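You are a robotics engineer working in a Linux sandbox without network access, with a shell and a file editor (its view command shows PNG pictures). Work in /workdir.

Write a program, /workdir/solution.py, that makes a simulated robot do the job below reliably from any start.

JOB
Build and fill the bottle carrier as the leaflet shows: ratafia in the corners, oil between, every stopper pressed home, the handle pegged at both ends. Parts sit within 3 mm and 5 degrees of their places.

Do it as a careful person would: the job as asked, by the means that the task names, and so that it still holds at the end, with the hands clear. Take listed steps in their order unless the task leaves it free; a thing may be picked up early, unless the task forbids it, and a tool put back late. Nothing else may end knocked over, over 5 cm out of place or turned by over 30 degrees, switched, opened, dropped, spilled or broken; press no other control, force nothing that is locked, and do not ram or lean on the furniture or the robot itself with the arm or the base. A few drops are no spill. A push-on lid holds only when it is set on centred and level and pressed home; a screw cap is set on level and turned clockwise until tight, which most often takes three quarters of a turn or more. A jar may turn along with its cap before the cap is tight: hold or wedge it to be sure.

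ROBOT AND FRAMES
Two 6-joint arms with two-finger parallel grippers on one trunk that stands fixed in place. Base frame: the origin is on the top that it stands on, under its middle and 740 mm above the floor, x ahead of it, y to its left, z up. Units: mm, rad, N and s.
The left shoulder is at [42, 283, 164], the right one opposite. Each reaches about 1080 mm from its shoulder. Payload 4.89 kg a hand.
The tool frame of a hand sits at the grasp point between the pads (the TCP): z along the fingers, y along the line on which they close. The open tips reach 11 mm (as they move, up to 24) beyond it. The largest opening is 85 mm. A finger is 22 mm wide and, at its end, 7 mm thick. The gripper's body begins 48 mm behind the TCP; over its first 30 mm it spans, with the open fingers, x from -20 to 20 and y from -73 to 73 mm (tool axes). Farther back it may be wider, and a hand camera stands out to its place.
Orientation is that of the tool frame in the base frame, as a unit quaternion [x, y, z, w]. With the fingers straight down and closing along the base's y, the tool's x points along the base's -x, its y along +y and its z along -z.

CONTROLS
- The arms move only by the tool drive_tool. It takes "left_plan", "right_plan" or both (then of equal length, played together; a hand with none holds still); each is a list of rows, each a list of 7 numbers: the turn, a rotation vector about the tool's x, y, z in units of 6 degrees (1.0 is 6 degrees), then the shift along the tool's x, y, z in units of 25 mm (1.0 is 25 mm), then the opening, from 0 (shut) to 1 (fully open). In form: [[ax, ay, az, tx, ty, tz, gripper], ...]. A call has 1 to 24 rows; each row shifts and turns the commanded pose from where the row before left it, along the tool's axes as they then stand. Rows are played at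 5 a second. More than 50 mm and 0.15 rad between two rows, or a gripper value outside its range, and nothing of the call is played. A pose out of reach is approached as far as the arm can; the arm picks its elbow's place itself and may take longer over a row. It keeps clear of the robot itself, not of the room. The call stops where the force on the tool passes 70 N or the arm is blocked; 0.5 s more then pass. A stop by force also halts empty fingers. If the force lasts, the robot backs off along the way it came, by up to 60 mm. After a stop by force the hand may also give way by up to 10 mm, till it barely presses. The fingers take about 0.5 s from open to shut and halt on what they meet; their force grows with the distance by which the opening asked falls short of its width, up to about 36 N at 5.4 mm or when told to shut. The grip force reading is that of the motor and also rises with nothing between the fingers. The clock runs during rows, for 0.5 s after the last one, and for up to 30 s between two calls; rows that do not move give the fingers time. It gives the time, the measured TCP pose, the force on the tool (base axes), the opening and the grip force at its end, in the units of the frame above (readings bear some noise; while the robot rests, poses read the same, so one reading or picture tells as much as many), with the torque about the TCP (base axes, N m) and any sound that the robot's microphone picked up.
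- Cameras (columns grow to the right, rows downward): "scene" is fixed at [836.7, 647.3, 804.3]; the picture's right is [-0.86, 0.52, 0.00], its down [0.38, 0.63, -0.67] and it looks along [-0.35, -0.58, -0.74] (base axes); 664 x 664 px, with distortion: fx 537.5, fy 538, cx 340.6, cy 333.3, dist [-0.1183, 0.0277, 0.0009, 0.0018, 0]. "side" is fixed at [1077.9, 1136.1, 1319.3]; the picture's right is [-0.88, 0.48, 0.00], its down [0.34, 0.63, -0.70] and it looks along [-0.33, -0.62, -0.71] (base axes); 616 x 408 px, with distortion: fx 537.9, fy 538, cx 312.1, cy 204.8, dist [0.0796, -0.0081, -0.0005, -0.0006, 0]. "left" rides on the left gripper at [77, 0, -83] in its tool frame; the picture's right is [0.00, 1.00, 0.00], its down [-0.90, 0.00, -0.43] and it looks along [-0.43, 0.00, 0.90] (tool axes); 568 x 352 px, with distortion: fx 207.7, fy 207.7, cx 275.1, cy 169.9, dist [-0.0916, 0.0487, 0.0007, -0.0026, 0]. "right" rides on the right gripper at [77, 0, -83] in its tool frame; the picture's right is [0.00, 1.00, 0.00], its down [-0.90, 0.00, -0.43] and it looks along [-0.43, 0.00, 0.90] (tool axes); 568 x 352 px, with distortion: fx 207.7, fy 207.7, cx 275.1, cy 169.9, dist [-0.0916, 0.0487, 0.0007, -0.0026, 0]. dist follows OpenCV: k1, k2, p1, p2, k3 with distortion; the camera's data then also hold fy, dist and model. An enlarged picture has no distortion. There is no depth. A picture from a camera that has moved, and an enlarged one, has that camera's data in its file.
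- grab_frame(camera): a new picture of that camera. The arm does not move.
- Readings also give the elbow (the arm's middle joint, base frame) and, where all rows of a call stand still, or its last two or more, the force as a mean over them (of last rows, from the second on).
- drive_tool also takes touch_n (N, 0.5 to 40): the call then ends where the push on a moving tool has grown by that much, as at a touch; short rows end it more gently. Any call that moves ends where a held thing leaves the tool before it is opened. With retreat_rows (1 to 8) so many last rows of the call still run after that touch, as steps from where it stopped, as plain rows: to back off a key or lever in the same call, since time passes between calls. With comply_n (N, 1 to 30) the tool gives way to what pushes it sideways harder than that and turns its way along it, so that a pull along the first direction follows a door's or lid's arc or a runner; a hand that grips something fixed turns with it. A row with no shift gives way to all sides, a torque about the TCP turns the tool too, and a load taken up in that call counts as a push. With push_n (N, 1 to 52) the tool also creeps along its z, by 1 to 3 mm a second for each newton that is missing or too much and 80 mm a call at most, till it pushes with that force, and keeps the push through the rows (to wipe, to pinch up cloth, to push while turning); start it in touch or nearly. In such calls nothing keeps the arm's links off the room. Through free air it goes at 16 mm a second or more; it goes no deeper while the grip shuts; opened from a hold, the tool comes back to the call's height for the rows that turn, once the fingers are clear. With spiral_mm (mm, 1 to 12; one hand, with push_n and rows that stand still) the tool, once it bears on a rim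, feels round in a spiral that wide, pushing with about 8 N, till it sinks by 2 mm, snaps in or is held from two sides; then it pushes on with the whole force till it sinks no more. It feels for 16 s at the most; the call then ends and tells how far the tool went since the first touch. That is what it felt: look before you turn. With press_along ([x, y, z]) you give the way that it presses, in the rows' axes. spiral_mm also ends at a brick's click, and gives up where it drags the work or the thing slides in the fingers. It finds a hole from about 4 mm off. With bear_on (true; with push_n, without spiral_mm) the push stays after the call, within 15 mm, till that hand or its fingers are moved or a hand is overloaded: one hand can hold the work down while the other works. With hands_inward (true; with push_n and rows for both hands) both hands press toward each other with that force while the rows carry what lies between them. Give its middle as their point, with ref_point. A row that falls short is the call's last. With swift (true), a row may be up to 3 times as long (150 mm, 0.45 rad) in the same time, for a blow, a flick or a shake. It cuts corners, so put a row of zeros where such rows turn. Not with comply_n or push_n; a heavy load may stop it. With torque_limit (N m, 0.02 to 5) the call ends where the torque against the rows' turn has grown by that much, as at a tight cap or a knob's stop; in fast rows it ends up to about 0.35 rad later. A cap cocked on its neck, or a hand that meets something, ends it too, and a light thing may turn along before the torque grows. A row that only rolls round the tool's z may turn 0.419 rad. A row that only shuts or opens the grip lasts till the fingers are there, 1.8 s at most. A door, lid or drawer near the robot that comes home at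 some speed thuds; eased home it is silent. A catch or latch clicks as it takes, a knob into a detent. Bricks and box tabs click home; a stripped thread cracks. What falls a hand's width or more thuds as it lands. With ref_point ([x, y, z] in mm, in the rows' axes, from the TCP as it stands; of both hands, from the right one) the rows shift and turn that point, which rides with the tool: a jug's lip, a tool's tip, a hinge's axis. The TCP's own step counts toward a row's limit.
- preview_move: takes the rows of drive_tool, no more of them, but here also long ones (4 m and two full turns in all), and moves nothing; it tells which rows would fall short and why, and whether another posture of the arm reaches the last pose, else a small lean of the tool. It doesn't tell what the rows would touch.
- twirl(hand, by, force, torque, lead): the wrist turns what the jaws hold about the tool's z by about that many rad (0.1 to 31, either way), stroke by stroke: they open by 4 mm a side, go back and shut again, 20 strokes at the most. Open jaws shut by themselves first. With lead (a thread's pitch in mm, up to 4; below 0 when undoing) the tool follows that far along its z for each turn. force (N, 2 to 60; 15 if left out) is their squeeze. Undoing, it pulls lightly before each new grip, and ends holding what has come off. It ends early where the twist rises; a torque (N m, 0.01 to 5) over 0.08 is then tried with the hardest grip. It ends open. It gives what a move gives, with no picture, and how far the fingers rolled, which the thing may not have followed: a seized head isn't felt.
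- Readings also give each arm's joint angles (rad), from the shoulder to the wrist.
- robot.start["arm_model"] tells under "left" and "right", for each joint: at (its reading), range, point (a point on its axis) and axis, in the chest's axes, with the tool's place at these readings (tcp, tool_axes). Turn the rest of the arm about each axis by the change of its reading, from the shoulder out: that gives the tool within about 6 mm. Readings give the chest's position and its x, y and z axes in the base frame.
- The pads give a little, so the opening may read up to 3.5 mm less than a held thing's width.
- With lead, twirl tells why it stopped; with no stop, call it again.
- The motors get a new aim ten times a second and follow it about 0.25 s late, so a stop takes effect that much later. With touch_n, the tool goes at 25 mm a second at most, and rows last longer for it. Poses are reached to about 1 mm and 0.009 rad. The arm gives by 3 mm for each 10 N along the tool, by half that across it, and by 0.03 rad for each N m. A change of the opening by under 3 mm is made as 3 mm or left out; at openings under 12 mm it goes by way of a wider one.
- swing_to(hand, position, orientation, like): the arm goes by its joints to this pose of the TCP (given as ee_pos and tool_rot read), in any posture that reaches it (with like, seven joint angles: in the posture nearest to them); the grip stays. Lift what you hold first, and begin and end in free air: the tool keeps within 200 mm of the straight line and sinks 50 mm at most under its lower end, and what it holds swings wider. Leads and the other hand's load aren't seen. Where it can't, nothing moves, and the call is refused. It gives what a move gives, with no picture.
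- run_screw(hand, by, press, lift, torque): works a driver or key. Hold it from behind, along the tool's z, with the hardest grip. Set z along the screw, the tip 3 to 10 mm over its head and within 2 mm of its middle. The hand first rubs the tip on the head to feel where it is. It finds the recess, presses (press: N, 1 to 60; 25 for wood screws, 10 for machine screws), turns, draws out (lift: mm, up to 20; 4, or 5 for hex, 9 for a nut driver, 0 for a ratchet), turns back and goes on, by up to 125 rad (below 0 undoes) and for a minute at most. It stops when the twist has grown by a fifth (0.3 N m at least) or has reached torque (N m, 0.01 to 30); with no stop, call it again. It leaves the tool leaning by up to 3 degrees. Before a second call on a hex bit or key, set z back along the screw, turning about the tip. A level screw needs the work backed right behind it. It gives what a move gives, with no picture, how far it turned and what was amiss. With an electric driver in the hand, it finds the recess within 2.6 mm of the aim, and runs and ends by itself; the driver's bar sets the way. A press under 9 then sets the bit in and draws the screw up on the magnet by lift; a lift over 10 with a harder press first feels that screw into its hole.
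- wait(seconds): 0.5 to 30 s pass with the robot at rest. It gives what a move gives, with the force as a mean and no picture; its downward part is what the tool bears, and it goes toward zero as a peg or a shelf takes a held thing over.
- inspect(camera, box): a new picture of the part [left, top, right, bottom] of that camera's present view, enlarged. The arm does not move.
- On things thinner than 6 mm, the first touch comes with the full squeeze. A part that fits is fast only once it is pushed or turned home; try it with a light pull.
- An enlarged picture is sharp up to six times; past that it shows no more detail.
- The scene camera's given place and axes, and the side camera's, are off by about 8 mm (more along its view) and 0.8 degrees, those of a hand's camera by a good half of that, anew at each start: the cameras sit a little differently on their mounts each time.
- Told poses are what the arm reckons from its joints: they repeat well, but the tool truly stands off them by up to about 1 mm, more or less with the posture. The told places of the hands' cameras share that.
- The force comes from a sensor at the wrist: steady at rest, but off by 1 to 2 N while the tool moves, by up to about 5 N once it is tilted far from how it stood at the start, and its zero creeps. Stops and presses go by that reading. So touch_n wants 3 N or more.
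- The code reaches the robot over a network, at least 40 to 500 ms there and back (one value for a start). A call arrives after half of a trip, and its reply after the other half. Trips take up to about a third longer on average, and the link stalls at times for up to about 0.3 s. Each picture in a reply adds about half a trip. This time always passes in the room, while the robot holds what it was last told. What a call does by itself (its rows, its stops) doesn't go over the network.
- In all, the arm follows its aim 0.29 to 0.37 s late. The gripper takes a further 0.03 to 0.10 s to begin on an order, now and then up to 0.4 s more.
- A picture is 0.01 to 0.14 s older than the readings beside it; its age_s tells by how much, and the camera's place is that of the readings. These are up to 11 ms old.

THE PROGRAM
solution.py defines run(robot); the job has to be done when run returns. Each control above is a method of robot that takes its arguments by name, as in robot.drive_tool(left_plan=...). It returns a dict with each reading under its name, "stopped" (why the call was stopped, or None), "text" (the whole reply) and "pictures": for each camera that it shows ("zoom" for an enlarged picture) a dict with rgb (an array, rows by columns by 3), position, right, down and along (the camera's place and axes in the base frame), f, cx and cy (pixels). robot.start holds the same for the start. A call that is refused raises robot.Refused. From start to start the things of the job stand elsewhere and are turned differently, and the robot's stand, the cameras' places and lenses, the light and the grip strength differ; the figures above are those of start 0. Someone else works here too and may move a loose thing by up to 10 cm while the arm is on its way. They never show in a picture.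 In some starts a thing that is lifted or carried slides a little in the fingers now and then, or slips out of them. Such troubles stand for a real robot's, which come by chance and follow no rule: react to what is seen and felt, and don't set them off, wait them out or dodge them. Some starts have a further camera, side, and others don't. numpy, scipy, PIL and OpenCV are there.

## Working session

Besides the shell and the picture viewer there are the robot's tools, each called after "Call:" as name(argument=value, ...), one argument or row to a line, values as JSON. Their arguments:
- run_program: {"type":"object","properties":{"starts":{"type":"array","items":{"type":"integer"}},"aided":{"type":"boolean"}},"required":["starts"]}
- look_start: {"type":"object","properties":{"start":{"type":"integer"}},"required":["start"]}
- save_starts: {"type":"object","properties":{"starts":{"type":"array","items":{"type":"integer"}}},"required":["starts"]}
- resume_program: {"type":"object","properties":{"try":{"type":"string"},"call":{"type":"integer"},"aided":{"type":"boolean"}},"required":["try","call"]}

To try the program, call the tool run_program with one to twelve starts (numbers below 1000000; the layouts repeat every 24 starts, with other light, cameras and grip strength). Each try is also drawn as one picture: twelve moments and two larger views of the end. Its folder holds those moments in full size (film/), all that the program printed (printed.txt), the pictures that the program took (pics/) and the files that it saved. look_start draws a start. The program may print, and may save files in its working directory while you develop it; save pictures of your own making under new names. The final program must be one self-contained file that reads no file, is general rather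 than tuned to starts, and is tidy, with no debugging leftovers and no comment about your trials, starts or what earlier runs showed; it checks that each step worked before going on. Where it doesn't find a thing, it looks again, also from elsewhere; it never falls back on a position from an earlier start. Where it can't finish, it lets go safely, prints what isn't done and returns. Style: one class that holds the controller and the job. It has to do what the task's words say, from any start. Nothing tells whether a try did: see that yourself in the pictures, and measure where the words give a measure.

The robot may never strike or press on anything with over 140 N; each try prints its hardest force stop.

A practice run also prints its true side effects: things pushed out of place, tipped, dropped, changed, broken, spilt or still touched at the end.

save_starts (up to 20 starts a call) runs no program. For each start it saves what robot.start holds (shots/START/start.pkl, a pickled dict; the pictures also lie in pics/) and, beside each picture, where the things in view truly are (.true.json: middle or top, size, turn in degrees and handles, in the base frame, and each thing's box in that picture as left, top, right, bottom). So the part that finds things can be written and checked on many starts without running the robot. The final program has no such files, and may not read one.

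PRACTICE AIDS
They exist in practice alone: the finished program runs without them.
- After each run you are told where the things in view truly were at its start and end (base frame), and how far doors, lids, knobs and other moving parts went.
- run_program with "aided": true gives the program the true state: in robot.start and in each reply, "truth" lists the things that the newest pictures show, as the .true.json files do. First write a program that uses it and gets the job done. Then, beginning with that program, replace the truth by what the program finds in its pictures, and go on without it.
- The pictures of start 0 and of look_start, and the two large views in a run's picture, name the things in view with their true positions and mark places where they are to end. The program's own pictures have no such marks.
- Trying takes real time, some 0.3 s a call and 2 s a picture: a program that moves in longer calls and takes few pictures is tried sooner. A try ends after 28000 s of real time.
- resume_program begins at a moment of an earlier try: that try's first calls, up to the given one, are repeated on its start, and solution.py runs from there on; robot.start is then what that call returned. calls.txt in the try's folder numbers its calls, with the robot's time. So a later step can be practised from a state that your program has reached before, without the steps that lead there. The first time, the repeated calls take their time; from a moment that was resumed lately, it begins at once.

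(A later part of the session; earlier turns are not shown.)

```bash
cd /workdir; ls; ls dev runs; wc -l dev/*.py; cat dev/p1_geom.py
```

```text
dev
pics
runs
shots
solution.py
start0
dev:
lay.py
lib.py
meas.py
mont.py
p1_geom.py
p2_parts.py
p3_vision.py
p5_core.py
probe_lib.py
x_collect.py

runs:
003_start1
004_start0
005_start3
006_start3
007_start0
007_start15
   25 dev/lay.py
   11 dev/lib.py
   43 dev/meas.py
    9 dev/mont.py
  206 dev/p1_geom.py
  190 dev/p2_parts.py
  137 dev/p3_vision.py
  258 dev/p5_core.py
   47 dev/probe_lib.py
   26 dev/x_collect.py
  952 total
"""Builds and fills the bottle carrier: dividers, bottles, stoppers, handle, pegs.

Lengths are in mm, angles in rad, forces in N. A pose is a 4 x 4 matrix.
"""
from types import SimpleNamespace as Bag

import cv2
import numpy as np
from scipy import ndimage
from scipy.spatial.transform import Rotation

X, Y, Z = np.eye(3)
DEG = np.pi / 180
HANDS = ("left", "right")


# ---------------------------------------------------------------- poses

def shift(x=0.0, y=0.0, z=0.0):
    pose = np.eye(4)
    pose[:3, 3] = x, y, z
    return pose


def turn(rotvec):
    pose = np.eye(4)
    pose[:3, :3] = cv2.Rodrigues(np.asarray(rotvec, float))[0]
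    return pose


def nudge(step):
    """The pose of a step [shift, rotation vector]."""
    return shift(*step[:3]) @ turn(step[3:])


def step_of(pose):
    return np.r_[pose[:3, 3], Rotation.from_matrix(pose[:3, :3]).as_rotvec()]


def inv(pose):
    back = np.eye(4)
    back[:3, :3] = pose[:3, :3].T
    back[:3, 3] = -pose[:3, :3].T @ pose[:3, 3]
    return back


def apply(pose, points):
    return np.asarray(points, float) @ pose[:3, :3].T + pose[:3, 3]


def flat(x, y, yaw=0.0, z=0.0):
    return shift(x, y, z) @ turn(Z * yaw)


def yaw_of(pose):
    return np.arctan2(pose[1, 0], pose[0, 0])


def tilt_of(pose):
    return np.arccos(np.clip(abs(pose[2, 2]), 0, 1))


def wrap(angle, period=2 * np.pi):
    return (angle + period / 2) % period - period / 2


def unit(v):
    return v / np.maximum(np.linalg.norm(v, axis=-1, keepdims=True), 1e-9)


def apart(a, b):
    """The distance of two poses, seen from above."""
    return np.linalg.norm(a[:2, 3] - b[:2, 3])


def hand_pose(point, heading=0.0, lean=0.0):
    """Fingers down at point, the camera facing the heading; lean swings the fingers that way."""
    return flat(point[0], point[1], heading, point[2]) @ turn(Y * (np.pi - lean))


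def heading_of(tool):
    return np.arctan2(-tool[0, 1], tool[1, 1])


CAMERA = shift(77, 0, -83) @ turn(Y * -25.5 * DEG) @ turn(Z * np.pi / 2)


def camera_pose(picture):
    axes = np.array([picture[k] for k in ("right", "down", "along")], float).T
    u, _, vt = np.linalg.svd(axes)
    pose = shift(*picture["position"])
    pose[:3, :3] = u @ vt
    return pose


# ---------------------------------------------------------------- solids

def block(x0, x1, y0, y1, z0, z1):
    """A box: the pose of its middle, its half sizes, and that it is not round."""
    lo, hi = np.array([x0, y0, z0], float), np.array([x1, y1, z1], float)
    return shift(*(lo + hi) / 2), abs(hi - lo) / 2, False


def drum(radius, z0, z1):
    return block(-radius, radius, -radius, radius, z0, z1)[:2] + (True,)


def placed(pose, blocks):
    return [(pose @ frame, half, is_round) for frame, half, is_round in blocks]


def pack(blocks):
    frames, halves, is_round = (np.array(column) for column in zip(*blocks))
    return frames[:, :3, :3], frames[:, :3, 3], halves, is_round


def distance_to(blocks, points):
    """Each point's signed distance to the nearest block."""
    axes, middles, halves, is_round = pack(blocks)
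    local = abs((points[None] - middles[:, None]) @ axes)
    local[is_round, :, :2] = np.linalg.norm(local[is_round, :, :2], axis=2, keepdims=True) * [1, 0]
    out = local - halves[:, None]
    return (np.linalg.norm(np.maximum(out, 0), axis=2) + np.minimum(out.max(axis=2), 0)).min(axis=0)


def hidden(eye, points, blocks):
    """Which of the points lie behind a block."""
    if not blocks or not len(points):
        return np.zeros(len(points), bool)
    axes, middles, halves, is_round = pack(blocks)
    origin = (eye - middles)[:, None] @ axes
    way = unit(points - eye)[None] @ axes
    way[abs(way) < 1e-9] = 1e-9
    a, b = (-halves[:, None] - origin) / way, (halves[:, None] - origin) / way
    enter, leave = np.minimum(a, b), np.maximum(a, b)
    o, w = origin[is_round, :, :2], way[is_round, :, :2]
    nearest = -(o * w).sum(2) / (w * w).sum(2)
    room = halves[is_round, :1] ** 2 - ((o + w * nearest[..., None]) ** 2).sum(2)
    chord = np.sqrt(np.maximum(room, 0) / (w * w).sum(2))
    enter[is_round, :, :2], leave[is_round, :, :2] = (nearest - chord)[..., None], (nearest + chord)[..., None]
    enter, leave = enter.max(axis=2), leave.min(axis=2)
    return ((leave > enter + 0.5) & (leave > 5) & (enter < np.linalg.norm(points - eye, axis=1) - 2)).any(axis=0)


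def skin(blocks, pitch):
    """Points all over the blocks' surfaces."""
    points = []
    for frame, half, is_round in blocks:
        ticks = [np.linspace(-1, 1, int(2 * h / pitch) + 2) for h in half]
        grid = np.stack(np.meshgrid(*ticks), -1).reshape(-1, 3)
        grid = grid[abs(grid).max(axis=1) > 0.999]
        if is_round:
            grid[:, :2] = unit(grid[:, :2]) * abs(grid[:, :2]).max(axis=1, keepdims=True)
        points.append(apply(frame, grid * half))
    return np.vstack(points)


# ---------------------------------------------------------------- edges
# An edge sample is a row: point, direction, the normals of its two faces, and
# whether it shows also where both faces are seen.

def ridge(a, b, normal1, normal2, pitch, sharp=True):
    a, b = np.asarray(a, float), np.asarray(b, float)
    count = max(1, round(np.linalg.norm(b - a) / pitch))
    points = a + (b - a) * ((np.arange(count) + 0.5) / count)[:, None]
    return np.c_[points, np.tile(np.r_[unit(b - a), normal1, normal2, sharp], (count, 1))]


def edges_of(blocks, pitch):
    """The outer edges of blocks that are joined to one body."""
    rows = []
    for frame, half, _ in blocks:
        for along, first, second in ((X, Z, Y), (Y, Z, X), (Z, X, Y)):
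            for n1, n2 in ((first * i, second * j) for i in (1, -1) for j in (1, -1)):
                middle = frame[:3, 3] + (n1 + n2) * half
                n1, n2 = (n2, n1) if n1[2] < 0 else (n1, n2)
                rows.append(ridge(middle - along * half, middle + along * half, n1, n2, pitch, n1[2] > 0))
    rows = np.vstack(rows)
    aside = (rows[:, 6:9] - rows[:, 9:12]) * 0.3
    return rows[(distance_to(blocks, rows[:, :3] + aside) > 0) & (distance_to(blocks, rows[:, :3] - aside) > 0)]


def lathe(profile, pitch, sharp=(), facets=48):
    """The edges of a profile [(radius, z), ...], listed from below, that is turned about z."""
    profile = np.array(profile, float)
    slopes = unit(np.diff(profile, axis=0))
    normals = np.c_[slopes[:, 1], np.zeros(len(slopes)), -slopes[:, 0]]
    points = np.c_[profile[:, 0], np.zeros(len(profile)), profile[:, 1]]
    half = turn(Z * np.pi / facets)[:3, :3]
    rows = [ridge(points[i], points[i + 1], half @ n, half.T @ n, pitch, False)
            for i, n in enumerate(normals) if abs(n[2]) < 0.6]
    rows += [np.r_[points[i], Y, normals[i], normals[i - 1], i in sharp][None] for i in range(1, len(normals))]
    return np.vstack([moved(turn(Z * 2 * np.pi * k / facets), np.vstack(rows)) for k in range(facets)])


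def ring(radius, facets=48):
    """The edge of a hole in a face that looks along z."""
    row = np.r_[X * radius, Y, Z, -X, True][None]
    return np.vstack([moved(turn(Z * 2 * np.pi * k / facets), row) for k in range(facets)])


def moved(pose, edges):
    turned = (edges[:, :12].reshape(-1, 4, 3) @ pose[:3, :3].T).reshape(-1, 12)
    return np.c_[turned[:, :3] + pose[:3, 3], turned[:, 3:], edges[:, 12]]
```

```bash
cd /workdir; cat dev/p2_parts.py
```

```text
# ---------------------------------------------------------------- the parts
# Each part's origin is under its middle; a peg's is in the middle of its head.

SIDES = (1, -1)
RIM, FLOOR, CELL = 58.0, 8.0, 53.0
SOCKET_FACE, HOLE_HEIGHT = 99.7, 36.2
BOTTLE_HEIGHT, CORK_HEIGHT, SHANK = 125.0, 29.0, 15.0
HANDLE_HEIGHT, BAR_HEIGHT, BAR_RADIUS = 175.0, 163.0, 9.0
PIN_TIP = 30.0
ALONG_X = turn(Y * np.pi / 2)

BRIGHT = (1.0, 0.0, 0.0)
REDDER = (0.7, -1.0, 0.0)


def shape(blocks, edges, tone=None):
    """Tone is the mix of red, green and blue in which the part stands out from what is behind it."""
    return Bag(blocks=blocks, edges=edges, tone=tone, skin=skin(blocks, 12))


def boxy(blocks, pitch, tone=None):
    return shape(blocks, edges_of(blocks, pitch), tone)


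def carrier_shape():
    blocks = [block(-85, 85, -58.5, 58.5, 0, FLOOR)]
    for s in SIDES:
        blocks += [block(-85, 85, s * 50.5, s * 58.5, 0, RIM), block(s * 77, s * 85, -50.5, 50.5, 0, RIM),
                   block(s * 93.6, s * SOCKET_FACE, -18.4, 18.4, 0, RIM)]
        blocks += [block(s * 85, s * 93.6, t * 11.4, t * 18.4, 0, RIM) for t in SIDES]
    edges = edges_of(blocks, 2.5)
    return shape(blocks, edges[edges[:, 2] > 10], BRIGHT)


def divider_shape(half_length, slots, slots_up):
    cuts = [-half_length] + [x + s * 2.9 for x in slots for s in (-1, 1)] + [half_length]
    whole, cut = ((0, 25), (25, 50)) if slots_up else ((25, 50), (0, 25))
    blocks = [block(-half_length, half_length, -2.5, 2.5, *whole)]
    return boxy(blocks + [block(a, b, -2.5, 2.5, *cut) for a, b in zip(cuts[::2], cuts[1::2])], 1.5)


def bottle_shape():
    profile = [(0, 0), (19.5, 0), (21.6, 2.5), (21.6, 70), (20.5, 78), (16.5, 87), (12.2, 94), (11, 99),
               (11, 117), (12.5, 118.5), (12.5, 124.3), (11.8, 125), (0, 125)]
    edges = np.vstack([lathe(profile, 3), moved(shift(z=123.8), ring(8.2))])
    return shape([drum(21.6, 0, 78), drum(18, 78, 90), drum(12.5, 90, BOTTLE_HEIGHT)], edges)


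def cork_shape():
    profile = [(0, 0), (7, 0), (8.3, 2.5), (8.3, SHANK), (13.5, SHANK), (13.5, 27.3), (11.8, 29), (0, 29)]
    return shape([drum(8.3, 0, SHANK), drum(13.5, SHANK, 27.3)], lathe(profile, 2), BRIGHT)


def handle_shape():
    legs = [block(s * 85.3, s * 93.3, -11, 11, 0, HANDLE_HEIGHT) for s in SIDES]
    bar = shift(z=BAR_HEIGHT) @ ALONG_X
    edges = np.vstack([edges_of(legs, 2.5), moved(bar, lathe([(BAR_RADIUS, -83), (BAR_RADIUS, 83)], 4))])
    return shape(legs + placed(bar, [drum(BAR_RADIUS, -85.3, 85.3)]), edges)


def peg_shape():
    """The head is a cube with bevelled edges; the pin points along x."""
    rows = [moved(ALONG_X, lathe([(3.5, 9.5), (3.5, PIN_TIP - 3), (2, PIN_TIP), (0, PIN_TIP)], 1, facets=32))]
    faces = [s * axis for axis in (X, Y, Z) for s in SIDES]
    for face, next_face in ((a, b) for a in faces for b in faces if a @ b == 0):
        middle, along = face * 9 + next_face * 7.8, np.cross(face, next_face) * 7.5
        rows.append(ridge(middle - along, middle + along, face, unit(face + next_face), 1, False))
    return shape([block(-9, 9, -9, 9, -9, 9)] + placed(ALONG_X, [drum(3.5, 9, PIN_TIP)]), np.vstack(rows))


def leaflet_shape():
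    """The origin is in the middle of the sheet's foot; it faces along x."""
    sheet = placed(turn(Y * -30 * DEG), [block(-8, 0, -211, 211, 0, 304)])
    return shape(sheet + [block(-215, -5, -190, 190, 0, 8), block(-150, -75, -170, 170, 0, 130)], None)


SHAPES = {
    "carrier": carrier_shape(),
    "long divider": divider_shape(76.6, (-CELL / 2, CELL / 2), True),
    "short divider": divider_shape(50.1, (0,), False),
    "bottle": bottle_shape(),
    "cork": cork_shape(),
    "handle": handle_shape(),
    "peg": peg_shape(),
    "leaflet": leaflet_shape(),
    "rack": boxy([block(-42, 42, -58, 58, 0, 26)], 3),
    "tray": boxy([block(-70, 70, -45, 45, 0, 21)], 3),
    "stand": boxy([block(-112, 112, -32, 32, 0, 12)] + [block(s * 78, s * 101, -19, 19, 12, 32) for s in SIDES], 3),
}


# ---------------------------------------------------------------- the robot

POST = [drum(54, 0, 50), drum(32, 50, 100), block(-115, 64, -30, 30, 82, 118)] + placed(
    shift(z=110) @ turn(Y * -15 * DEG), [block(-20, 20, -20, 20, 0, 700)])


def tip_reach(width):
    """How far the fingertips stand beyond the TCP."""
    return 24.3 - 57.15 + np.sqrt(57.15 ** 2 - (width / 2 - 6.5) ** 2)


def hand_blocks(width):
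    h, t = width / 2, tip_reach(width)
    blocks = [block(-20, 20, -min(78, 63 + width / 5), min(78, 63 + width / 5), -97, min(-48, t - 72)),
              drum(38, -142, -97), block(-57, -30, -25, 25, -126, -80)]
    for s in SIDES:
        blocks += [block(-11, 11, s * h, s * (h + 7), t - 38, t),
                   block(-12.5, 12.5, s * (h + 7), s * (h + 12.5), t - 40, t - 7),
                   block(-15, 15, s * h, s * (h + 34), t - 56, t - 39),
                   block(-19.5, 19.5, s * h * 0.6, s * min(78, h + 44), t - 72, t - 56)]
    return blocks


CAMERA_BODY = [block(38, 98, -19, 19, -126, -81)]


def pad_shape():
    """The outline of the open pads, as their hand's camera sees it."""
    rows = []
    for s in SIDES:
        inner, outer, tip = s * 42.6, s * 48.6, 11.0
        rows += [ridge((-11, inner, -20), (-11, inner, 6), -s * Y, -X, 0.6),
                 ridge((-7, inner, tip), (7, inner, tip), -s * Y, Z, 0.4),
                 ridge((9.5, inner + s, tip - 1), (9.5, outer - s * 0.5, tip - 1), X, Z, 0.2),
                 ridge((11, outer, 2), (11, outer, 7), X, s * Y, 0.3)]
    return Bag(blocks=[], edges=np.vstack(rows), tone=None)


def arm_spheres(model):
    """Spheres round an arm's links at the model's joint readings: link, middle and radius."""
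    p, axis = np.array(model["point"], float), np.array(model["axis"], float)
    aside, tool_z = unit(p[1] - p[0]), np.array(model["tool_axes"][2], float)
    elbow, wrist = p[3] + aside * 131, p[6] - tool_z * 100
    links = [(0, p[0] - Z * 120, p[0] + Z * 20, 70), (0, p[0], p[1] + aside * 20, 64), (1, p[1], elbow, 56),
             (3, elbow + aside * 15, p[3], 62), (3, p[3], p[4], 46), (4, p[4] - aside * 10, p[5], 45),
             (4, p[5] - unit(wrist - p[5]) * 15, wrist, 45), (5, wrist - tool_z * 15, p[6], 44)]
    rows = [np.r_[link, a + (b - a) * t, radius] for link, a, b, radius in links
            for t in np.linspace(0, 1, int(np.linalg.norm(b - a) / 30) + 2)]
    return np.array(rows)


HAND_SPHERES = np.array([[0, 0, -110, 48], [70, 0, -100, 36], [0, 45, -65, 38], [0, -45, -65, 38],
                         [0, 30, -10, 32], [0, -30, -10, 32]], float)


def link_poses(arm, angles):
    """How each link has moved from where the model has it."""
    poses, pose = [], np.eye(4)
    for point, axis, angle in zip(arm.points, arm.axes, angles - arm.at):
        joint = turn(axis * angle)
        joint[:3, 3] = point - joint[:3, :3] @ point
        pose = pose @ joint
        poses.append(pose)
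    return np.array(poses)


def follow(arm, angles, goal, unwind=False):
    """The joint angles near the given ones that put the tool at the goal, or None."""
    for _ in range(30 if unwind else 8):
        poses = link_poses(arm, angles)
        tool = poses[-1] @ arm.tool
        error = np.r_[goal[:3, 3] - tool[:3, 3], 200 * cv2.Rodrigues(goal[:3, :3] @ tool[:3, :3].T)[0].ravel()]
        if np.linalg.norm(error) < 1.0:
            angles = np.r_[angles[:-1], wrap(angles[-1])] if unwind else angles
            inside = (angles >= arm.range[:, 0] + 0.05) & (angles <= arm.range[:, 1] - 0.05)
            return angles if np.all(inside | ~arm.axes.any(axis=1)) else None
        axes = (poses[:, :3, :3] @ arm.axes[..., None])[..., 0]
        points = (poses[:, :3, :3] @ arm.points[..., None])[..., 0] + poses[:, :3, 3]
        slope = np.c_[np.cross(axes, tool[:3, 3] - points), 200 * axes].T
        step = slope.T @ np.linalg.solve(slope @ slope.T + 25 * np.eye(6), error)
        angles = angles + step / max(1.0, abs(step[:-1]).max() / 0.4)
    return None


def line(start, goal, pace=45.0, swing=0.13, laps=0, ease=False):
    """Poses on the straight way to the goal, one for each row; laps picks the way round."""
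    spin = wrap(heading_of(goal) - heading_of(start)) + 2 * np.pi * laps
    rest = step_of(inv(start) @ turn(Z * -spin) @ goal)[3:]
    way = goal[:3, 3] - start[:3, 3]
    count = max(1, int(np.ceil(max(np.linalg.norm(way) / pace, (abs(spin) + np.linalg.norm(rest)) / swing))))
    speeds = np.r_[0.25, 0.6, np.ones(count - 1), 0.5, 0.15] if ease else np.ones(count)
    poses = []
    for t in np.cumsum(speeds) / speeds.sum():
        pose = turn(Z * spin * t) @ start @ turn(rest * t)
        pose[:3, 3] = start[:3, 3] + way * t
        poses.append(pose)
    return poses
```

```bash
cd /workdir; cat dev/p3_vision.py
```

```text
# ---------------------------------------------------------------- fitting shapes to pictures

def make_view(picture, pose, blockers=()):
    """An undistorted picture with its camera's pose and the blocks that hide parts of it."""
    return Bag(rgb=picture["rgb"], pose=pose, f=picture["f"], centre=np.array([picture["cx"], picture["cy"]]),
               blockers=list(blockers), slopes={})


def project(view, points):
    local = (points - view.pose[:3, 3]) @ view.pose[:3, :3]
    return view.centre + view.f * local[..., :2] / np.maximum(local[..., 2:], 1.0)


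def in_picture(view, pixels, border=3):
    height, width = view.rgb.shape[:2]
    return ((pixels >= border) & (pixels < [width - 1 - border, height - 1 - border])).all(axis=-1)


def sample(image, pixels):
    where = pixels.astype(np.float32).reshape(-1, pixels.shape[-2], 2)
    values = cv2.remap(image, where, None, cv2.INTER_LINEAR, borderMode=cv2.BORDER_REPLICATE)
    return values.reshape(pixels.shape[:-1] + image.shape[2:])


def contrast(view, pixels, normals, blur, tone):
    """How strong an edge with each normal is at its pixels, relative to the brightness there."""
    key = round(blur, 1)
    if key not in view.slopes:
        smooth = cv2.GaussianBlur(view.rgb.astype(np.float32), (0, 0), key)
        level = cv2.GaussianBlur(smooth.mean(axis=2), (0, 0), 2 * key + 2)[..., None] + 20
        view.slopes[key] = [cv2.Scharr(smooth, -1, *d) * (key + 0.7) / (13 * level) for d in ((1, 0), (0, 1))]
    across = sum(sample(image, pixels) * normals[..., k:k + 1] for k, image in enumerate(view.slopes[key]))
    return np.linalg.norm(across, axis=-1) / 1.5 if tone is None else np.maximum(-across @ tone, 0)


def outline(part, pose, view, blockers=()):
    """The edge samples of a part that a view shows: points on the part, and outward normals in the picture."""
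    eye = apply(inv(pose), view.pose[:3, 3])
    edges = part.edges
    rays = unit(eye - edges[:, :3])
    front1, front2 = (edges[:, 6:9] * rays).sum(1) > 0, (edges[:, 9:12] * rays).sum(1) > 0
    crease = front1 & front2
    keep = ((front1 != front2) | (crease & (edges[:, 12] > 0))) & (abs((edges[:, 3:6] * rays).sum(1)) < 0.97)
    keep &= in_picture(view, project(view, apply(pose, edges[:, :3])), 5)
    edges, crease = edges[keep], crease[keep]
    outward = edges[:, 9:12] + edges[:, 6:9] * np.where(crease, -1, 1)[:, None]
    points = apply(pose, edges[:, :3])
    seen = ~hidden(eye, edges[:, :3] + 0.7 * (edges[:, 6:9] + edges[:, 9:12]), part.blocks)
    seen &= ~hidden(view.pose[:3, 3], points, view.blockers + list(blockers))
    pixels = project(view, points)
    along = unit(project(view, points + edges[:, 3:6] @ pose[:3, :3].T * 0.1) - pixels)
    normals = np.c_[-along[:, 1], along[:, 0]]
    side = ((project(view, points + outward @ pose[:3, :3].T * 0.1) - pixels) * normals).sum(1)
    return edges[seen, :3], (normals * np.where(side < 0, -1, 1)[:, None])[seen]


def match(part, pose, view, reach, blockers=()):
    """The picture's edge next to each visible sample, within reach (pixels)."""
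    points, normals = outline(part, pose, view, blockers)
    if not len(points):
        return Bag(points=points, normals=normals, pixels=normals, found=np.zeros(0, bool), offset=np.zeros(0))
    pixels = project(view, apply(pose, points))
    steps = np.arange(-np.ceil(reach) - 1, np.ceil(reach) + 1.1, 0.5)
    spots = pixels[:, None] + normals[:, None] * steps[:, None]
    along = np.c_[-normals[:, 1], normals[:, 0]][:, None] * 1.5
    profile = sum(contrast(view, spots + along * k, normals[:, None], 0.8, part.tone) for k in (-1, 0, 1)) / 3
    inner = profile[:, 1:-1]
    peaks = (inner >= profile[:, :-2]) & (inner > profile[:, 2:])
    best = (np.sqrt(inner) * peaks * np.exp(-(steps[1:-1] / reach) ** 2)).argmax(axis=1)
    before, top, after = (profile[np.arange(len(best)), best + k] for k in range(3))
    offset = steps[best + 1] + 0.25 * np.clip((before - after) / np.minimum(before - 2 * top + after, -1e-9), -1, 1)
    found = (top > 0.06) & (top >= before) & (top >= after)
    return Bag(points=points, normals=normals, pixels=pixels + normals * offset[:, None], found=found, offset=offset)


def misfit(view, pose, matches):
    return ((matches.pixels - project(view, apply(pose, matches.points))) * matches.normals).sum(1)[matches.found]


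def scale_of(view, pose, part):
    """Pixels for each mm at the part."""
    return view.f / np.linalg.norm(apply(pose, part.edges[:, :3].mean(axis=0)) - view.pose[:3, 3])


def sweep(part, pose, views, span, pivot, blockers=(), budget=2500):
    """The pose on a grid of +-span round the given one whose edges agree best with the views."""
    arms = part.edges[:, :3] - pivot
    travel = span * np.r_[1, 1, 1, [np.linalg.norm(np.cross(axis, arms), axis=1).max() for axis in (X, Y, Z)]]
    pitch = 0.7
    while np.prod(2 * np.round(travel / pitch) + 1) > budget:
        pitch *= 1.1
    ticks = [np.linspace(-s, s, 2 * n + 1) if n else [0] for s, n in zip(span, np.round(travel / pitch).astype(int))]
    steps = np.stack(np.meshgrid(*ticks), -1).reshape(-1, 6)
    turns = Rotation.from_rotvec(steps[:, 3:]).as_matrix()
    score = np.zeros(len(steps))
    for view in views:
        points, normals = outline(part, pose, view, blockers)
        if len(points) > 5:
            every = len(points) // 160 + 1
            tried = (points[::every] - pivot) @ turns.transpose(0, 2, 1) + steps[:, None, :3] + pivot
            blur = np.clip(0.45 * pitch * scale_of(view, pose, part), 0.8, 8)
            strength = contrast(view, project(view, apply(pose, tried)), normals[::every], blur, part.tone)
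            score += np.tanh(strength / 0.2).sum(axis=1) * np.sqrt(every)
    score *= 1 - 0.04 * ((steps / np.maximum(span, 1e-9)) ** 2).max(axis=1)
    return pose @ shift(*pivot) @ nudge(steps[score.argmax()]) @ shift(*-pivot), pitch


def fit(part, guess, views, span, pivot=(0, 0, 0), blockers=()):
    """The part's pose within about +-span (shift, turn about the pivot, in its own axes) of the guess.

    Also gives the share of its edges that the pictures bear out, their count and the pose's covariance.
    """
    span, pivot = np.asarray(span, float), np.asarray(pivot, float)
    pose, pitch = sweep(part, guess, views, span, pivot, blockers)
    free = span > 0
    prior = np.diag(1 / span[free] ** 2)
    about = lambda step: shift(*pivot) @ nudge(step) @ shift(*-pivot)
    for reach in (max(1.5 * pitch, 1.5), max(0.7 * pitch, 0.9), 0.6, 0.4):
        scales = [scale_of(view, pose, part) for view in views]
        sets = [match(part, pose, view, max(1.8, reach * s), blockers) for view, s in zip(views, scales)]
        width = np.concatenate([np.full(m.found.sum(), max(0.6, 0.35 * reach * s)) for m, s in zip(sets, scales)])
        errors = lambda at: np.concatenate([misfit(view, at, m) for view, m in zip(views, sets)])
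        error = errors(pose)
        slope = np.array([(error - errors(pose @ about(d * 1e-3))) * 1e3 for d in np.eye(6)[free]]).T
        step, drift = np.zeros(6), step_of(shift(*-pivot) @ inv(guess) @ pose @ shift(*pivot))[free]
        for _ in range(6):
            weight = 0.25 / (1 + ((error - slope @ step[free]) / width) ** 2) ** 2
            normal = slope.T @ (slope * weight[:, None]) + prior
            step[free] = np.linalg.solve(normal, slope.T @ (weight * error) - prior @ drift)
        pose = pose @ about(step)
    close = abs(errors(pose)) < 2 * width
    covariance = np.zeros((6, 6))
    covariance[np.ix_(free, free)] = np.linalg.inv(normal)
    return Bag(pose=pose, share=close.sum() / max(1, sum(len(m.points) for m in sets)), count=close.sum(),
               covariance=covariance)
```

```bash
cd /workdir; cat dev/p5_core.py; cat dev/x_collect.py; cat dev/lib.py; cat dev/lay.py
```

```text
# ---------------------------------------------------------------- the controller and the job

OPEN = 85.0
HIGH = 430.0


class CarrierJob:
    def __init__(self, robot):
        self.robot = robot
        self.read = robot.start
        chest = shift(*robot.start["chest position"])
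        chest[:3, :3] = np.array(robot.start["chest axes"], float).T
        self.arms = {hand: self.arm_from(robot.start["arm_model"][hand], chest) for hand in HANDS}
        self.aim = {hand: self.tool(hand) for hand in HANDS}
        self.jaws = {hand: OPEN for hand in HANDS}
        self.load = {hand: None for hand in HANDS}
        self.mount = {hand: CAMERA.copy() for hand in HANDS}
        self.lens = {hand: robot.start["pictures"][hand] for hand in HANDS}
        self.told_mount = {hand: [inv(self.tool(hand)) @ camera_pose(self.lens[hand])] for hand in HANDS}
        self.skins = {}
        self.things = []

    # ------------------------------------------------------------ readings

    @staticmethod
    def arm_from(model, chest):
        tool = shift(*model["tcp"])
        tool[:3, :3] = Rotation.from_matrix(np.array(model["tool_axes"], float).T).as_matrix()
        spheres = arm_spheres(model)
        return Bag(at=np.array(model["at"], float), range=np.array(model["range"], float), tool=chest @ tool,
                   points=apply(chest, model["point"]), axes=unit(np.array(model["axis"], float) @ chest[:3, :3].T),
                   links=spheres[:, 0].astype(int), middles=apply(chest, spheres[:, 1:4]), radii=spheres[:, 4])

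    def tool(self, hand):
        pose = shift(*self.read[hand + "_ee_pos"])
        pose[:3, :3] = Rotation.from_quat(self.read[hand + "_tool_rot"]).as_matrix()
        return pose

    def angles(self, hand):
        return np.array(self.read[hand + "_joint angles"], float)

    def force(self, hand):
        return np.array(self.read[hand + "_force"], float)

    def width(self, hand):
        return self.read[hand + "_width"]

    @staticmethod
    def other(hand):
        return HANDS[hand == HANDS[0]]

    def all_of(self, kind, where=None):
        return [t for t in self.things if t.kind == kind and where in (None, t.where)]

    # ------------------------------------------------------------ keeping clear

    def obstacles(self, skip=()):
        blocks = list(POST)
        for thing in self.things:
            if thing.where != "hand" and not any(thing is s for s in skip):
                blocks += placed(thing.pose, SHAPES[thing.kind].blocks)
        return blocks

    def spheres(self, hand, angles):
        """The middles and radii of the spheres round an arm, the hand's last."""
        arm = self.arms[hand]
        poses = link_poses(arm, angles)
        links = poses[arm.links]
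        middles = (links[:, :3, :3] @ arm.middles[..., None])[..., 0] + links[:, :3, 3]
        middles = np.vstack([middles, apply(poses[-1] @ arm.tool, HAND_SPHERES[:, :3])])
        return middles, np.r_[arm.radii, HAND_SPHERES[:, 3]]

    def hand_skin(self, width):
        if round(width) not in self.skins:
            self.skins[round(width)] = skin(hand_blocks(round(width)) + CAMERA_BODY, 11)
        return self.skins[round(width)]

    def clearance(self, hand, pose, angles, blocks, width, carried=None, rival=None):
        """How near the hand, what it carries and the arm come to the blocks, the table and the other arm."""
        if angles is None:
            return -np.inf
        points = apply(pose, self.hand_skin(width))
        room = points[:, 2].min() + 6
        if carried is not None:
            points = np.vstack([points, apply(pose, carried)])
        middle = points.mean(axis=0)
        reach = np.linalg.norm(points - middle, axis=1).max() + 40
        near = [b for b in blocks if np.linalg.norm(b[0][:3, 3] - middle) < reach + np.linalg.norm(b[1])]
        room = min(room, distance_to(near, points).min()) if near else room
        middles, radii = self.spheres(hand, angles)
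        links = slice(np.sum(self.arms[hand].links == 0), -len(HAND_SPHERES))
        room = min(room, (distance_to(blocks, middles[links]) - radii[links]).min() - 2)
        own = slice(0, np.sum(self.arms[hand].links <= 1))
        last = slice(-len(HAND_SPHERES) - 6, None)
        gaps = np.linalg.norm(middles[own, None] - middles[last], axis=2) - radii[own, None] - radii[last]
        room = min(room, gaps.min())
        if rival is not None:
            gaps = np.linalg.norm(middles[:, None] - rival[0], axis=2) - radii[:, None] - rival[1]
            room = min(room, gaps.min() - 12)
        return room

    def posture(self, hand, pose):
        """The joint angles for a pose, whichever way the wrist has to turn to get there."""
        arm = self.arms[hand]
        seed = arm.at.copy()
        seed[-1] += wrap(heading_of(pose) - heading_of(arm.tool)) * np.sign(arm.axes[-1, 2])
        return follow(arm, seed, pose, unwind=True)

    def room(self, hand, poses, width=None, skip=(), carried=None, rival=None, enough=-np.inf):
        """The least clearance at poses that follow closely on one another."""
        width = self.jaws[hand] if width is None else width
        blocks, angles, least = self.obstacles(skip), self.posture(hand, poses[0]), np.inf
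        for pose in poses:
            angles = None if angles is None else follow(self.arms[hand], angles, pose)
            least = min(least, self.clearance(hand, pose, angles, blocks, width, carried, rival))
            if least <= enough:
                break
        return least

    def carried(self, hand):
        thing = self.load[hand]
        return None if thing is None else apply(thing.grip, SHAPES[thing.kind].skin)

    def rival(self, hand):
        return self.spheres(self.other(hand), self.angles(self.other(hand)))

    def route(self, hand, goal, rival):
        """Rows' poses on a clear way to the goal: straight, over the top, or by way of the arm's own side."""
        start, arm = self.aim[hand], self.arms[hand]
        blocks, carried = self.obstacles(), self.carried(hand)
        pace = (30, 0.11) if self.load[hand] else (48, 0.14)
        room = lambda pose, angles: self.clearance(hand, pose, angles, blocks, self.jaws[hand], carried, rival)
        at_start, at_goal = room(start, self.angles(hand)), room(goal, self.posture(hand, goal))
        if at_goal < 0:
            return None
        lifted = lambda pose, z: shift(z=z - pose[2, 3]) @ pose
        low = max(start[2, 3], goal[2, 3])
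        heights = [low] + [z for z in (220, 290, 360, HIGH, HIGH + 70) if z > low + 20]
        ways = [[start, goal]] + [[start, lifted(start, z), lifted(goal, z), goal] for z in heights]
        ways += [[start, lifted(start, z), lifted(self.home(hand), z), lifted(goal, z), goal] for z in heights[-3:]]
        for way in ways:
            angles, legs = self.angles(hand), []
            for a, b in zip(way, way[1:]):
                if np.allclose(a, b):
                    continue
                end = self.posture(hand, b)
                if end is None:
                    break
                spin = (end[-1] - angles[-1]) * np.sign(arm.axes[-1, 2])
                laps = round((spin - wrap(heading_of(b) - heading_of(a))) / (2 * np.pi))
                leg = line(a, b, *pace, laps=laps, ease=True)
                for pose in leg:
                    angles = follow(arm, angles, pose)
                    from_ends = [np.linalg.norm(pose[:3, 3] - p[:3, 3]) for p in (start, goal)]
                    need = min(15, at_start - 2 + from_ends[0] / 40, at_goal - 2 + from_ends[1] / 40)
                    if room(pose, angles) < need:
                        break
                else:
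                    legs.append(leg)
                    continue
                break
            else:
                return legs
        return None

    # ------------------------------------------------------------ moving

    def drive(self, hand, poses, width=None, **options):
        """Plays the poses as rows; returns why the robot stopped, or None."""
        self.jaws[hand] = self.jaws[hand] if width is None else width
        for first in range(0, len(poses), 24):
            chain = [self.aim[hand]] + poses[first:first + 24]
            steps = [step_of(inv(a) @ b) for a, b in zip(chain, chain[1:])]
            rows = [np.r_[s[3:] / (6 * DEG), s[:3] / 25, self.jaws[hand] / OPEN].tolist() for s in steps]
            self.read = self.robot.drive_tool(**{hand + "_plan": rows}, **options)
            self.aim[hand] = chain[-1]
            if self.read["stopped"]:
                way = unit(chain[-1][:3, 3] - chain[0][:3, 3])
                self.aim[hand] = self.tool(hand)
                if "touch_n" in options:
                    self.aim[hand] = shift(*way * (way @ (self.tool(hand) - chain[0])[:3, 3])) @ chain[0]
                return self.read["stopped"]
        return None

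    def move(self, hand, goal, width=None, pace=25.0):
        """A straight move that ends at rest in free air."""
        self.glide(hand, line(self.aim[hand], goal, pace, 0.11, ease=True), width)

    def glide(self, hand, poses, width=None):
        stopped = self.drive(hand, poses + poses[-1:], width)
        error = step_of(inv(self.aim[hand]) @ self.tool(hand))
        astray = np.linalg.norm(error[:3]) + 100 * np.linalg.norm(error[3:])
        self.aim[hand] = self.aim[hand] @ nudge(error * (1.0 if astray > 2.5 else 0.3))
        if stopped or astray > 15:
            raise RuntimeError(f"the {hand} hand did not get where it was sent: {stopped}")

    def home(self, hand):
        base = self.arms[hand].points[0]
        return hand_pose([base[0] + 400, base[1] * 1.05, HIGH])

    def travel(self, hand, goal):
        """Takes the hand to the goal round everything known; the other hand makes way if it must."""
        legs = self.route(hand, goal, self.rival(hand))
        if legs is None and self.route(hand, goal, None) is not None:
            self.park(self.other(hand))
            legs = self.route(hand, goal, self.rival(hand))
        if legs is None:
            raise RuntimeError(f"no clear way for the {hand} hand")
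        self.glide(hand, sum(legs, []) or [goal])

    def park(self, hand):
        legs = self.route(hand, self.home(hand), self.rival(hand))
        if legs:
            self.glide(hand, sum(legs, []))

    def set_jaws(self, hand, width):
        self.drive(hand, [self.aim[hand]] * 3, width)

    # ------------------------------------------------------------ looking

    def camera(self, hand):
        return self.tool(hand) @ self.mount[hand]

    def snap(self, hand, box):
        """An enlarged picture of a part of the hand camera's view."""
        picture = self.robot.inspect(camera=hand, box=[int(round(v)) for v in box])["pictures"]["zoom"]
        told = camera_pose(picture)
        self.told_mount[hand].append(inv(self.tool(hand)) @ told)
        usual = CAMERA @ nudge(np.median([step_of(inv(CAMERA) @ m) for m in self.told_mount[hand]], axis=0))
        tool = told @ inv(usual)
        blockers = placed(tool, hand_blocks(max(self.width(hand), 0)))
        blockers += placed(self.tool(self.other(hand)), hand_blocks(max(self.width(self.other(hand)), 0)) + CAMERA_BODY)
        view = make_view(picture, tool @ self.mount[hand], blockers)
        view.hand, view.tool = hand, tool
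        return view

    def look(self, hand, points, border=8.0):
        """A picture that just holds the points, with a border (mm) round them."""
        lens = self.lens[hand]
        local = apply(inv(self.camera(hand)), points)
        local[:, 2] = np.maximum(local[:, 2], 20)
        rays = np.vstack([local + [x, y, 0] for x in (-border, border) for y in (-border, border)])
        rays = np.clip(rays[:, :2] / rays[:, 2:], -1.6, 1.6)
        k1, k2 = lens.get("dist", np.zeros(2))[:2]
        square = (rays ** 2).sum(axis=1, keepdims=True)
        pixels = rays * (1 + k1 * square + k2 * square ** 2) * lens["f"] + [lens["cx"], lens["cy"]]
        size = np.array(lens["rgb"].shape[1::-1], float)
        low, high = np.clip(pixels.min(axis=0), 0, size), np.clip(pixels.max(axis=0), 0, size)
        half = size / 2 * np.clip(((high - low) / size).max(), 1 / 5, 1)
        middle = np.clip((low + high) / 2, half, size - half)
        return self.snap(hand, np.r_[middle - half, middle + half])

    def facing(self, hand, point, distance, heading, lean, above=0.15):
        """The tool's pose from which the camera sees the point at that distance, just above its middle."""
        pose = hand_pose([0, 0, 0], heading, lean)
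        camera = pose @ self.mount[hand]
        return shift(*(point - camera[:3, :3] @ unit(Z - Y * above) * distance - camera[:3, 3])) @ pose


def run(robot):
    import pickle,time
    j=CarrierJob(robot); log=[]
    def keep(v,name):
        log.append(dict(name=name,hand=v.hand,tool=v.tool,f=v.f,centre=v.centre,png=cv2.imencode('.png',v.rgb)[1],width=j.width(v.hand)))
    truth=robot.start['truth']; truth=truth['things'] if isinstance(truth,dict) else truth
    C=[t for t in truth if 'wooden' in t['name']][0]
    for h in HANDS: j.move(h,shift(z=HIGH-j.aim[h][2,3])@j.aim[h])
    t0=time.time()
    for h,s in(('right',-1),('left',1)):
        j.park(j.other(h))
        for i,(x,y) in enumerate([(520,400),(350,400),(180,400),(180,130),(350,130),(520,130)]):
            p=j.facing(h,np.array([x,s*y,0.]),520,0,-12*DEG,above=.24)
            try: j.travel(h,p)
            except RuntimeError as e: print(h,x,y,e); continue
            keep(j.snap(h,[85,0,465,235]),f'survey {x} {s*y}')
            if i in(1,3,4): keep(j.snap(h,[145,150,405,311]),'pads')
        c=np.array([*C['centre'][:2],50.])
        for hd,ln,d in((0,0,260),(80,-15,300),(-80,-5,300),(0,-30,260),(160*s*-1,5,300)):
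            try: j.travel(h,j.facing(h,c,d,hd*DEG,ln*DEG))
            except RuntimeError as e: print(h,hd,e); continue
            keep(j.look(h,apply(flat(*c[:2],C['yaw']*DEG),SHAPES['carrier'].skin),12),'carrier')
        keep(j.snap(h,[145,150,405,311]),'pads')
    print(time.time()-t0,time.process_time())
    pickle.dump(log,open('log.pkl','wb'))
import pickle,sys,time,glob,json
for _f in sorted(glob.glob('/workdir/dev/p[1-4]_*.py')): exec(compile(open(_f).read(),_f,'exec'))
_s=open('/workdir/dev/meas.py').read(); exec(_s[_s.index('from mont'):].replace('def edges(','def edges0(').replace('def ray(','def ray0('))
def draw(view,items,z=1,gamma=.8):
    im=cv2.resize((255*(view.rgb[:,:,::-1]/255.)**gamma).astype('u1'),None,fx=z,fy=z,interpolation=cv2.INTER_CUBIC)
    for it in items:
        part,pose=it[:2]; m=match(part,pose,view,2,it[2] if len(it)>2 else ())
        for p,f,o in zip(project(view,apply(pose,m.points)),m.found,m.offset):
            cv2.circle(im,tuple(np.round((p+.5)*z-.5).astype(int).tolist()),1 if z>1.5 else 0,(0,255,0) if f and abs(o)<1.2 else (255,0,255),-1)
    return im
def P3(p): return '(%.1f %.1f %.1f | %.2f tilt %.2f)'%(*p[:3,3],yaw_of(p)/DEG,tilt_of(p)/DEG)
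import json,glob,pickle,cv2,numpy as np
def things(s):
    th={}
    for f in glob.glob(f'/workdir/shots/{s}/pics/*.true.json'):
        for t in json.load(open(f))['things']:
            th[(t['name'],tuple(t['centre']))]=t
    return list(th.values())
if __name__=='__main__':
  W=np.full((6*230,4*480,3),255,np.uint8)
  for s in range(24):
    d=pickle.load(open(f'shots/{s}/start.pkl','rb'))
    ox,oy=(s%4)*480,(s//4)*230
    P=lambda x,y:(int(ox+240+y*0.42),int(oy+(x-220)*0.42))
    cv2.rectangle(W,(ox,oy),(ox+480,oy+230),(0,0,0))
    cv2.putText(W,str(s)+('' if 'side' in d['pictures'] else ' noside'),(ox+5,oy+20),0,0.6,(0,0,0))
    for t in things(s):
        c=t['centre'];a=np.radians(t['yaw']);u=np.array([np.cos(a),np.sin(a)]);v=np.array([-u[1],u[0]])
        col={'small oil bottle':(0,180,180),'small ratafia bottle':(0,0,120),'handle peg':(255,0,0)}.get(t['name'],(0,100,0))
        if 'bottle' in t['name'] and 'small' in t['name'] or 'cork' in t['name']: cv2.circle(W,P(*c[:2]),int(t['size'][0]*.21),col,-1)
        else:
            pts=[P(*(c[:2]+u*i*t['size'][0]/2+v*j*t['size'][1]/2)) for i,j in((1,1),(1,-1),(-1,-1),(-1,1))]
            cv2.polylines(W,[np.array(pts)],True,col,1)
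            if 'peg' in t['name']: cv2.line(W,P(*c[:2]),P(*(c[:2]+u*40)),col)
    print(s,d['pictures']['scene']['position'],len(things(s)),[ (t['name'],t['tilt']) for t in things(s) if t['tilt']],[ (t['centre'][:2],t['yaw']) for t in things(s) if 'wooden' in t['name']],set(tuple(t['size']) for t in things(s))==set(tuple(t['size']) for t in things(0)))
  cv2.imwrite('/tmp/lay.png',W)
```

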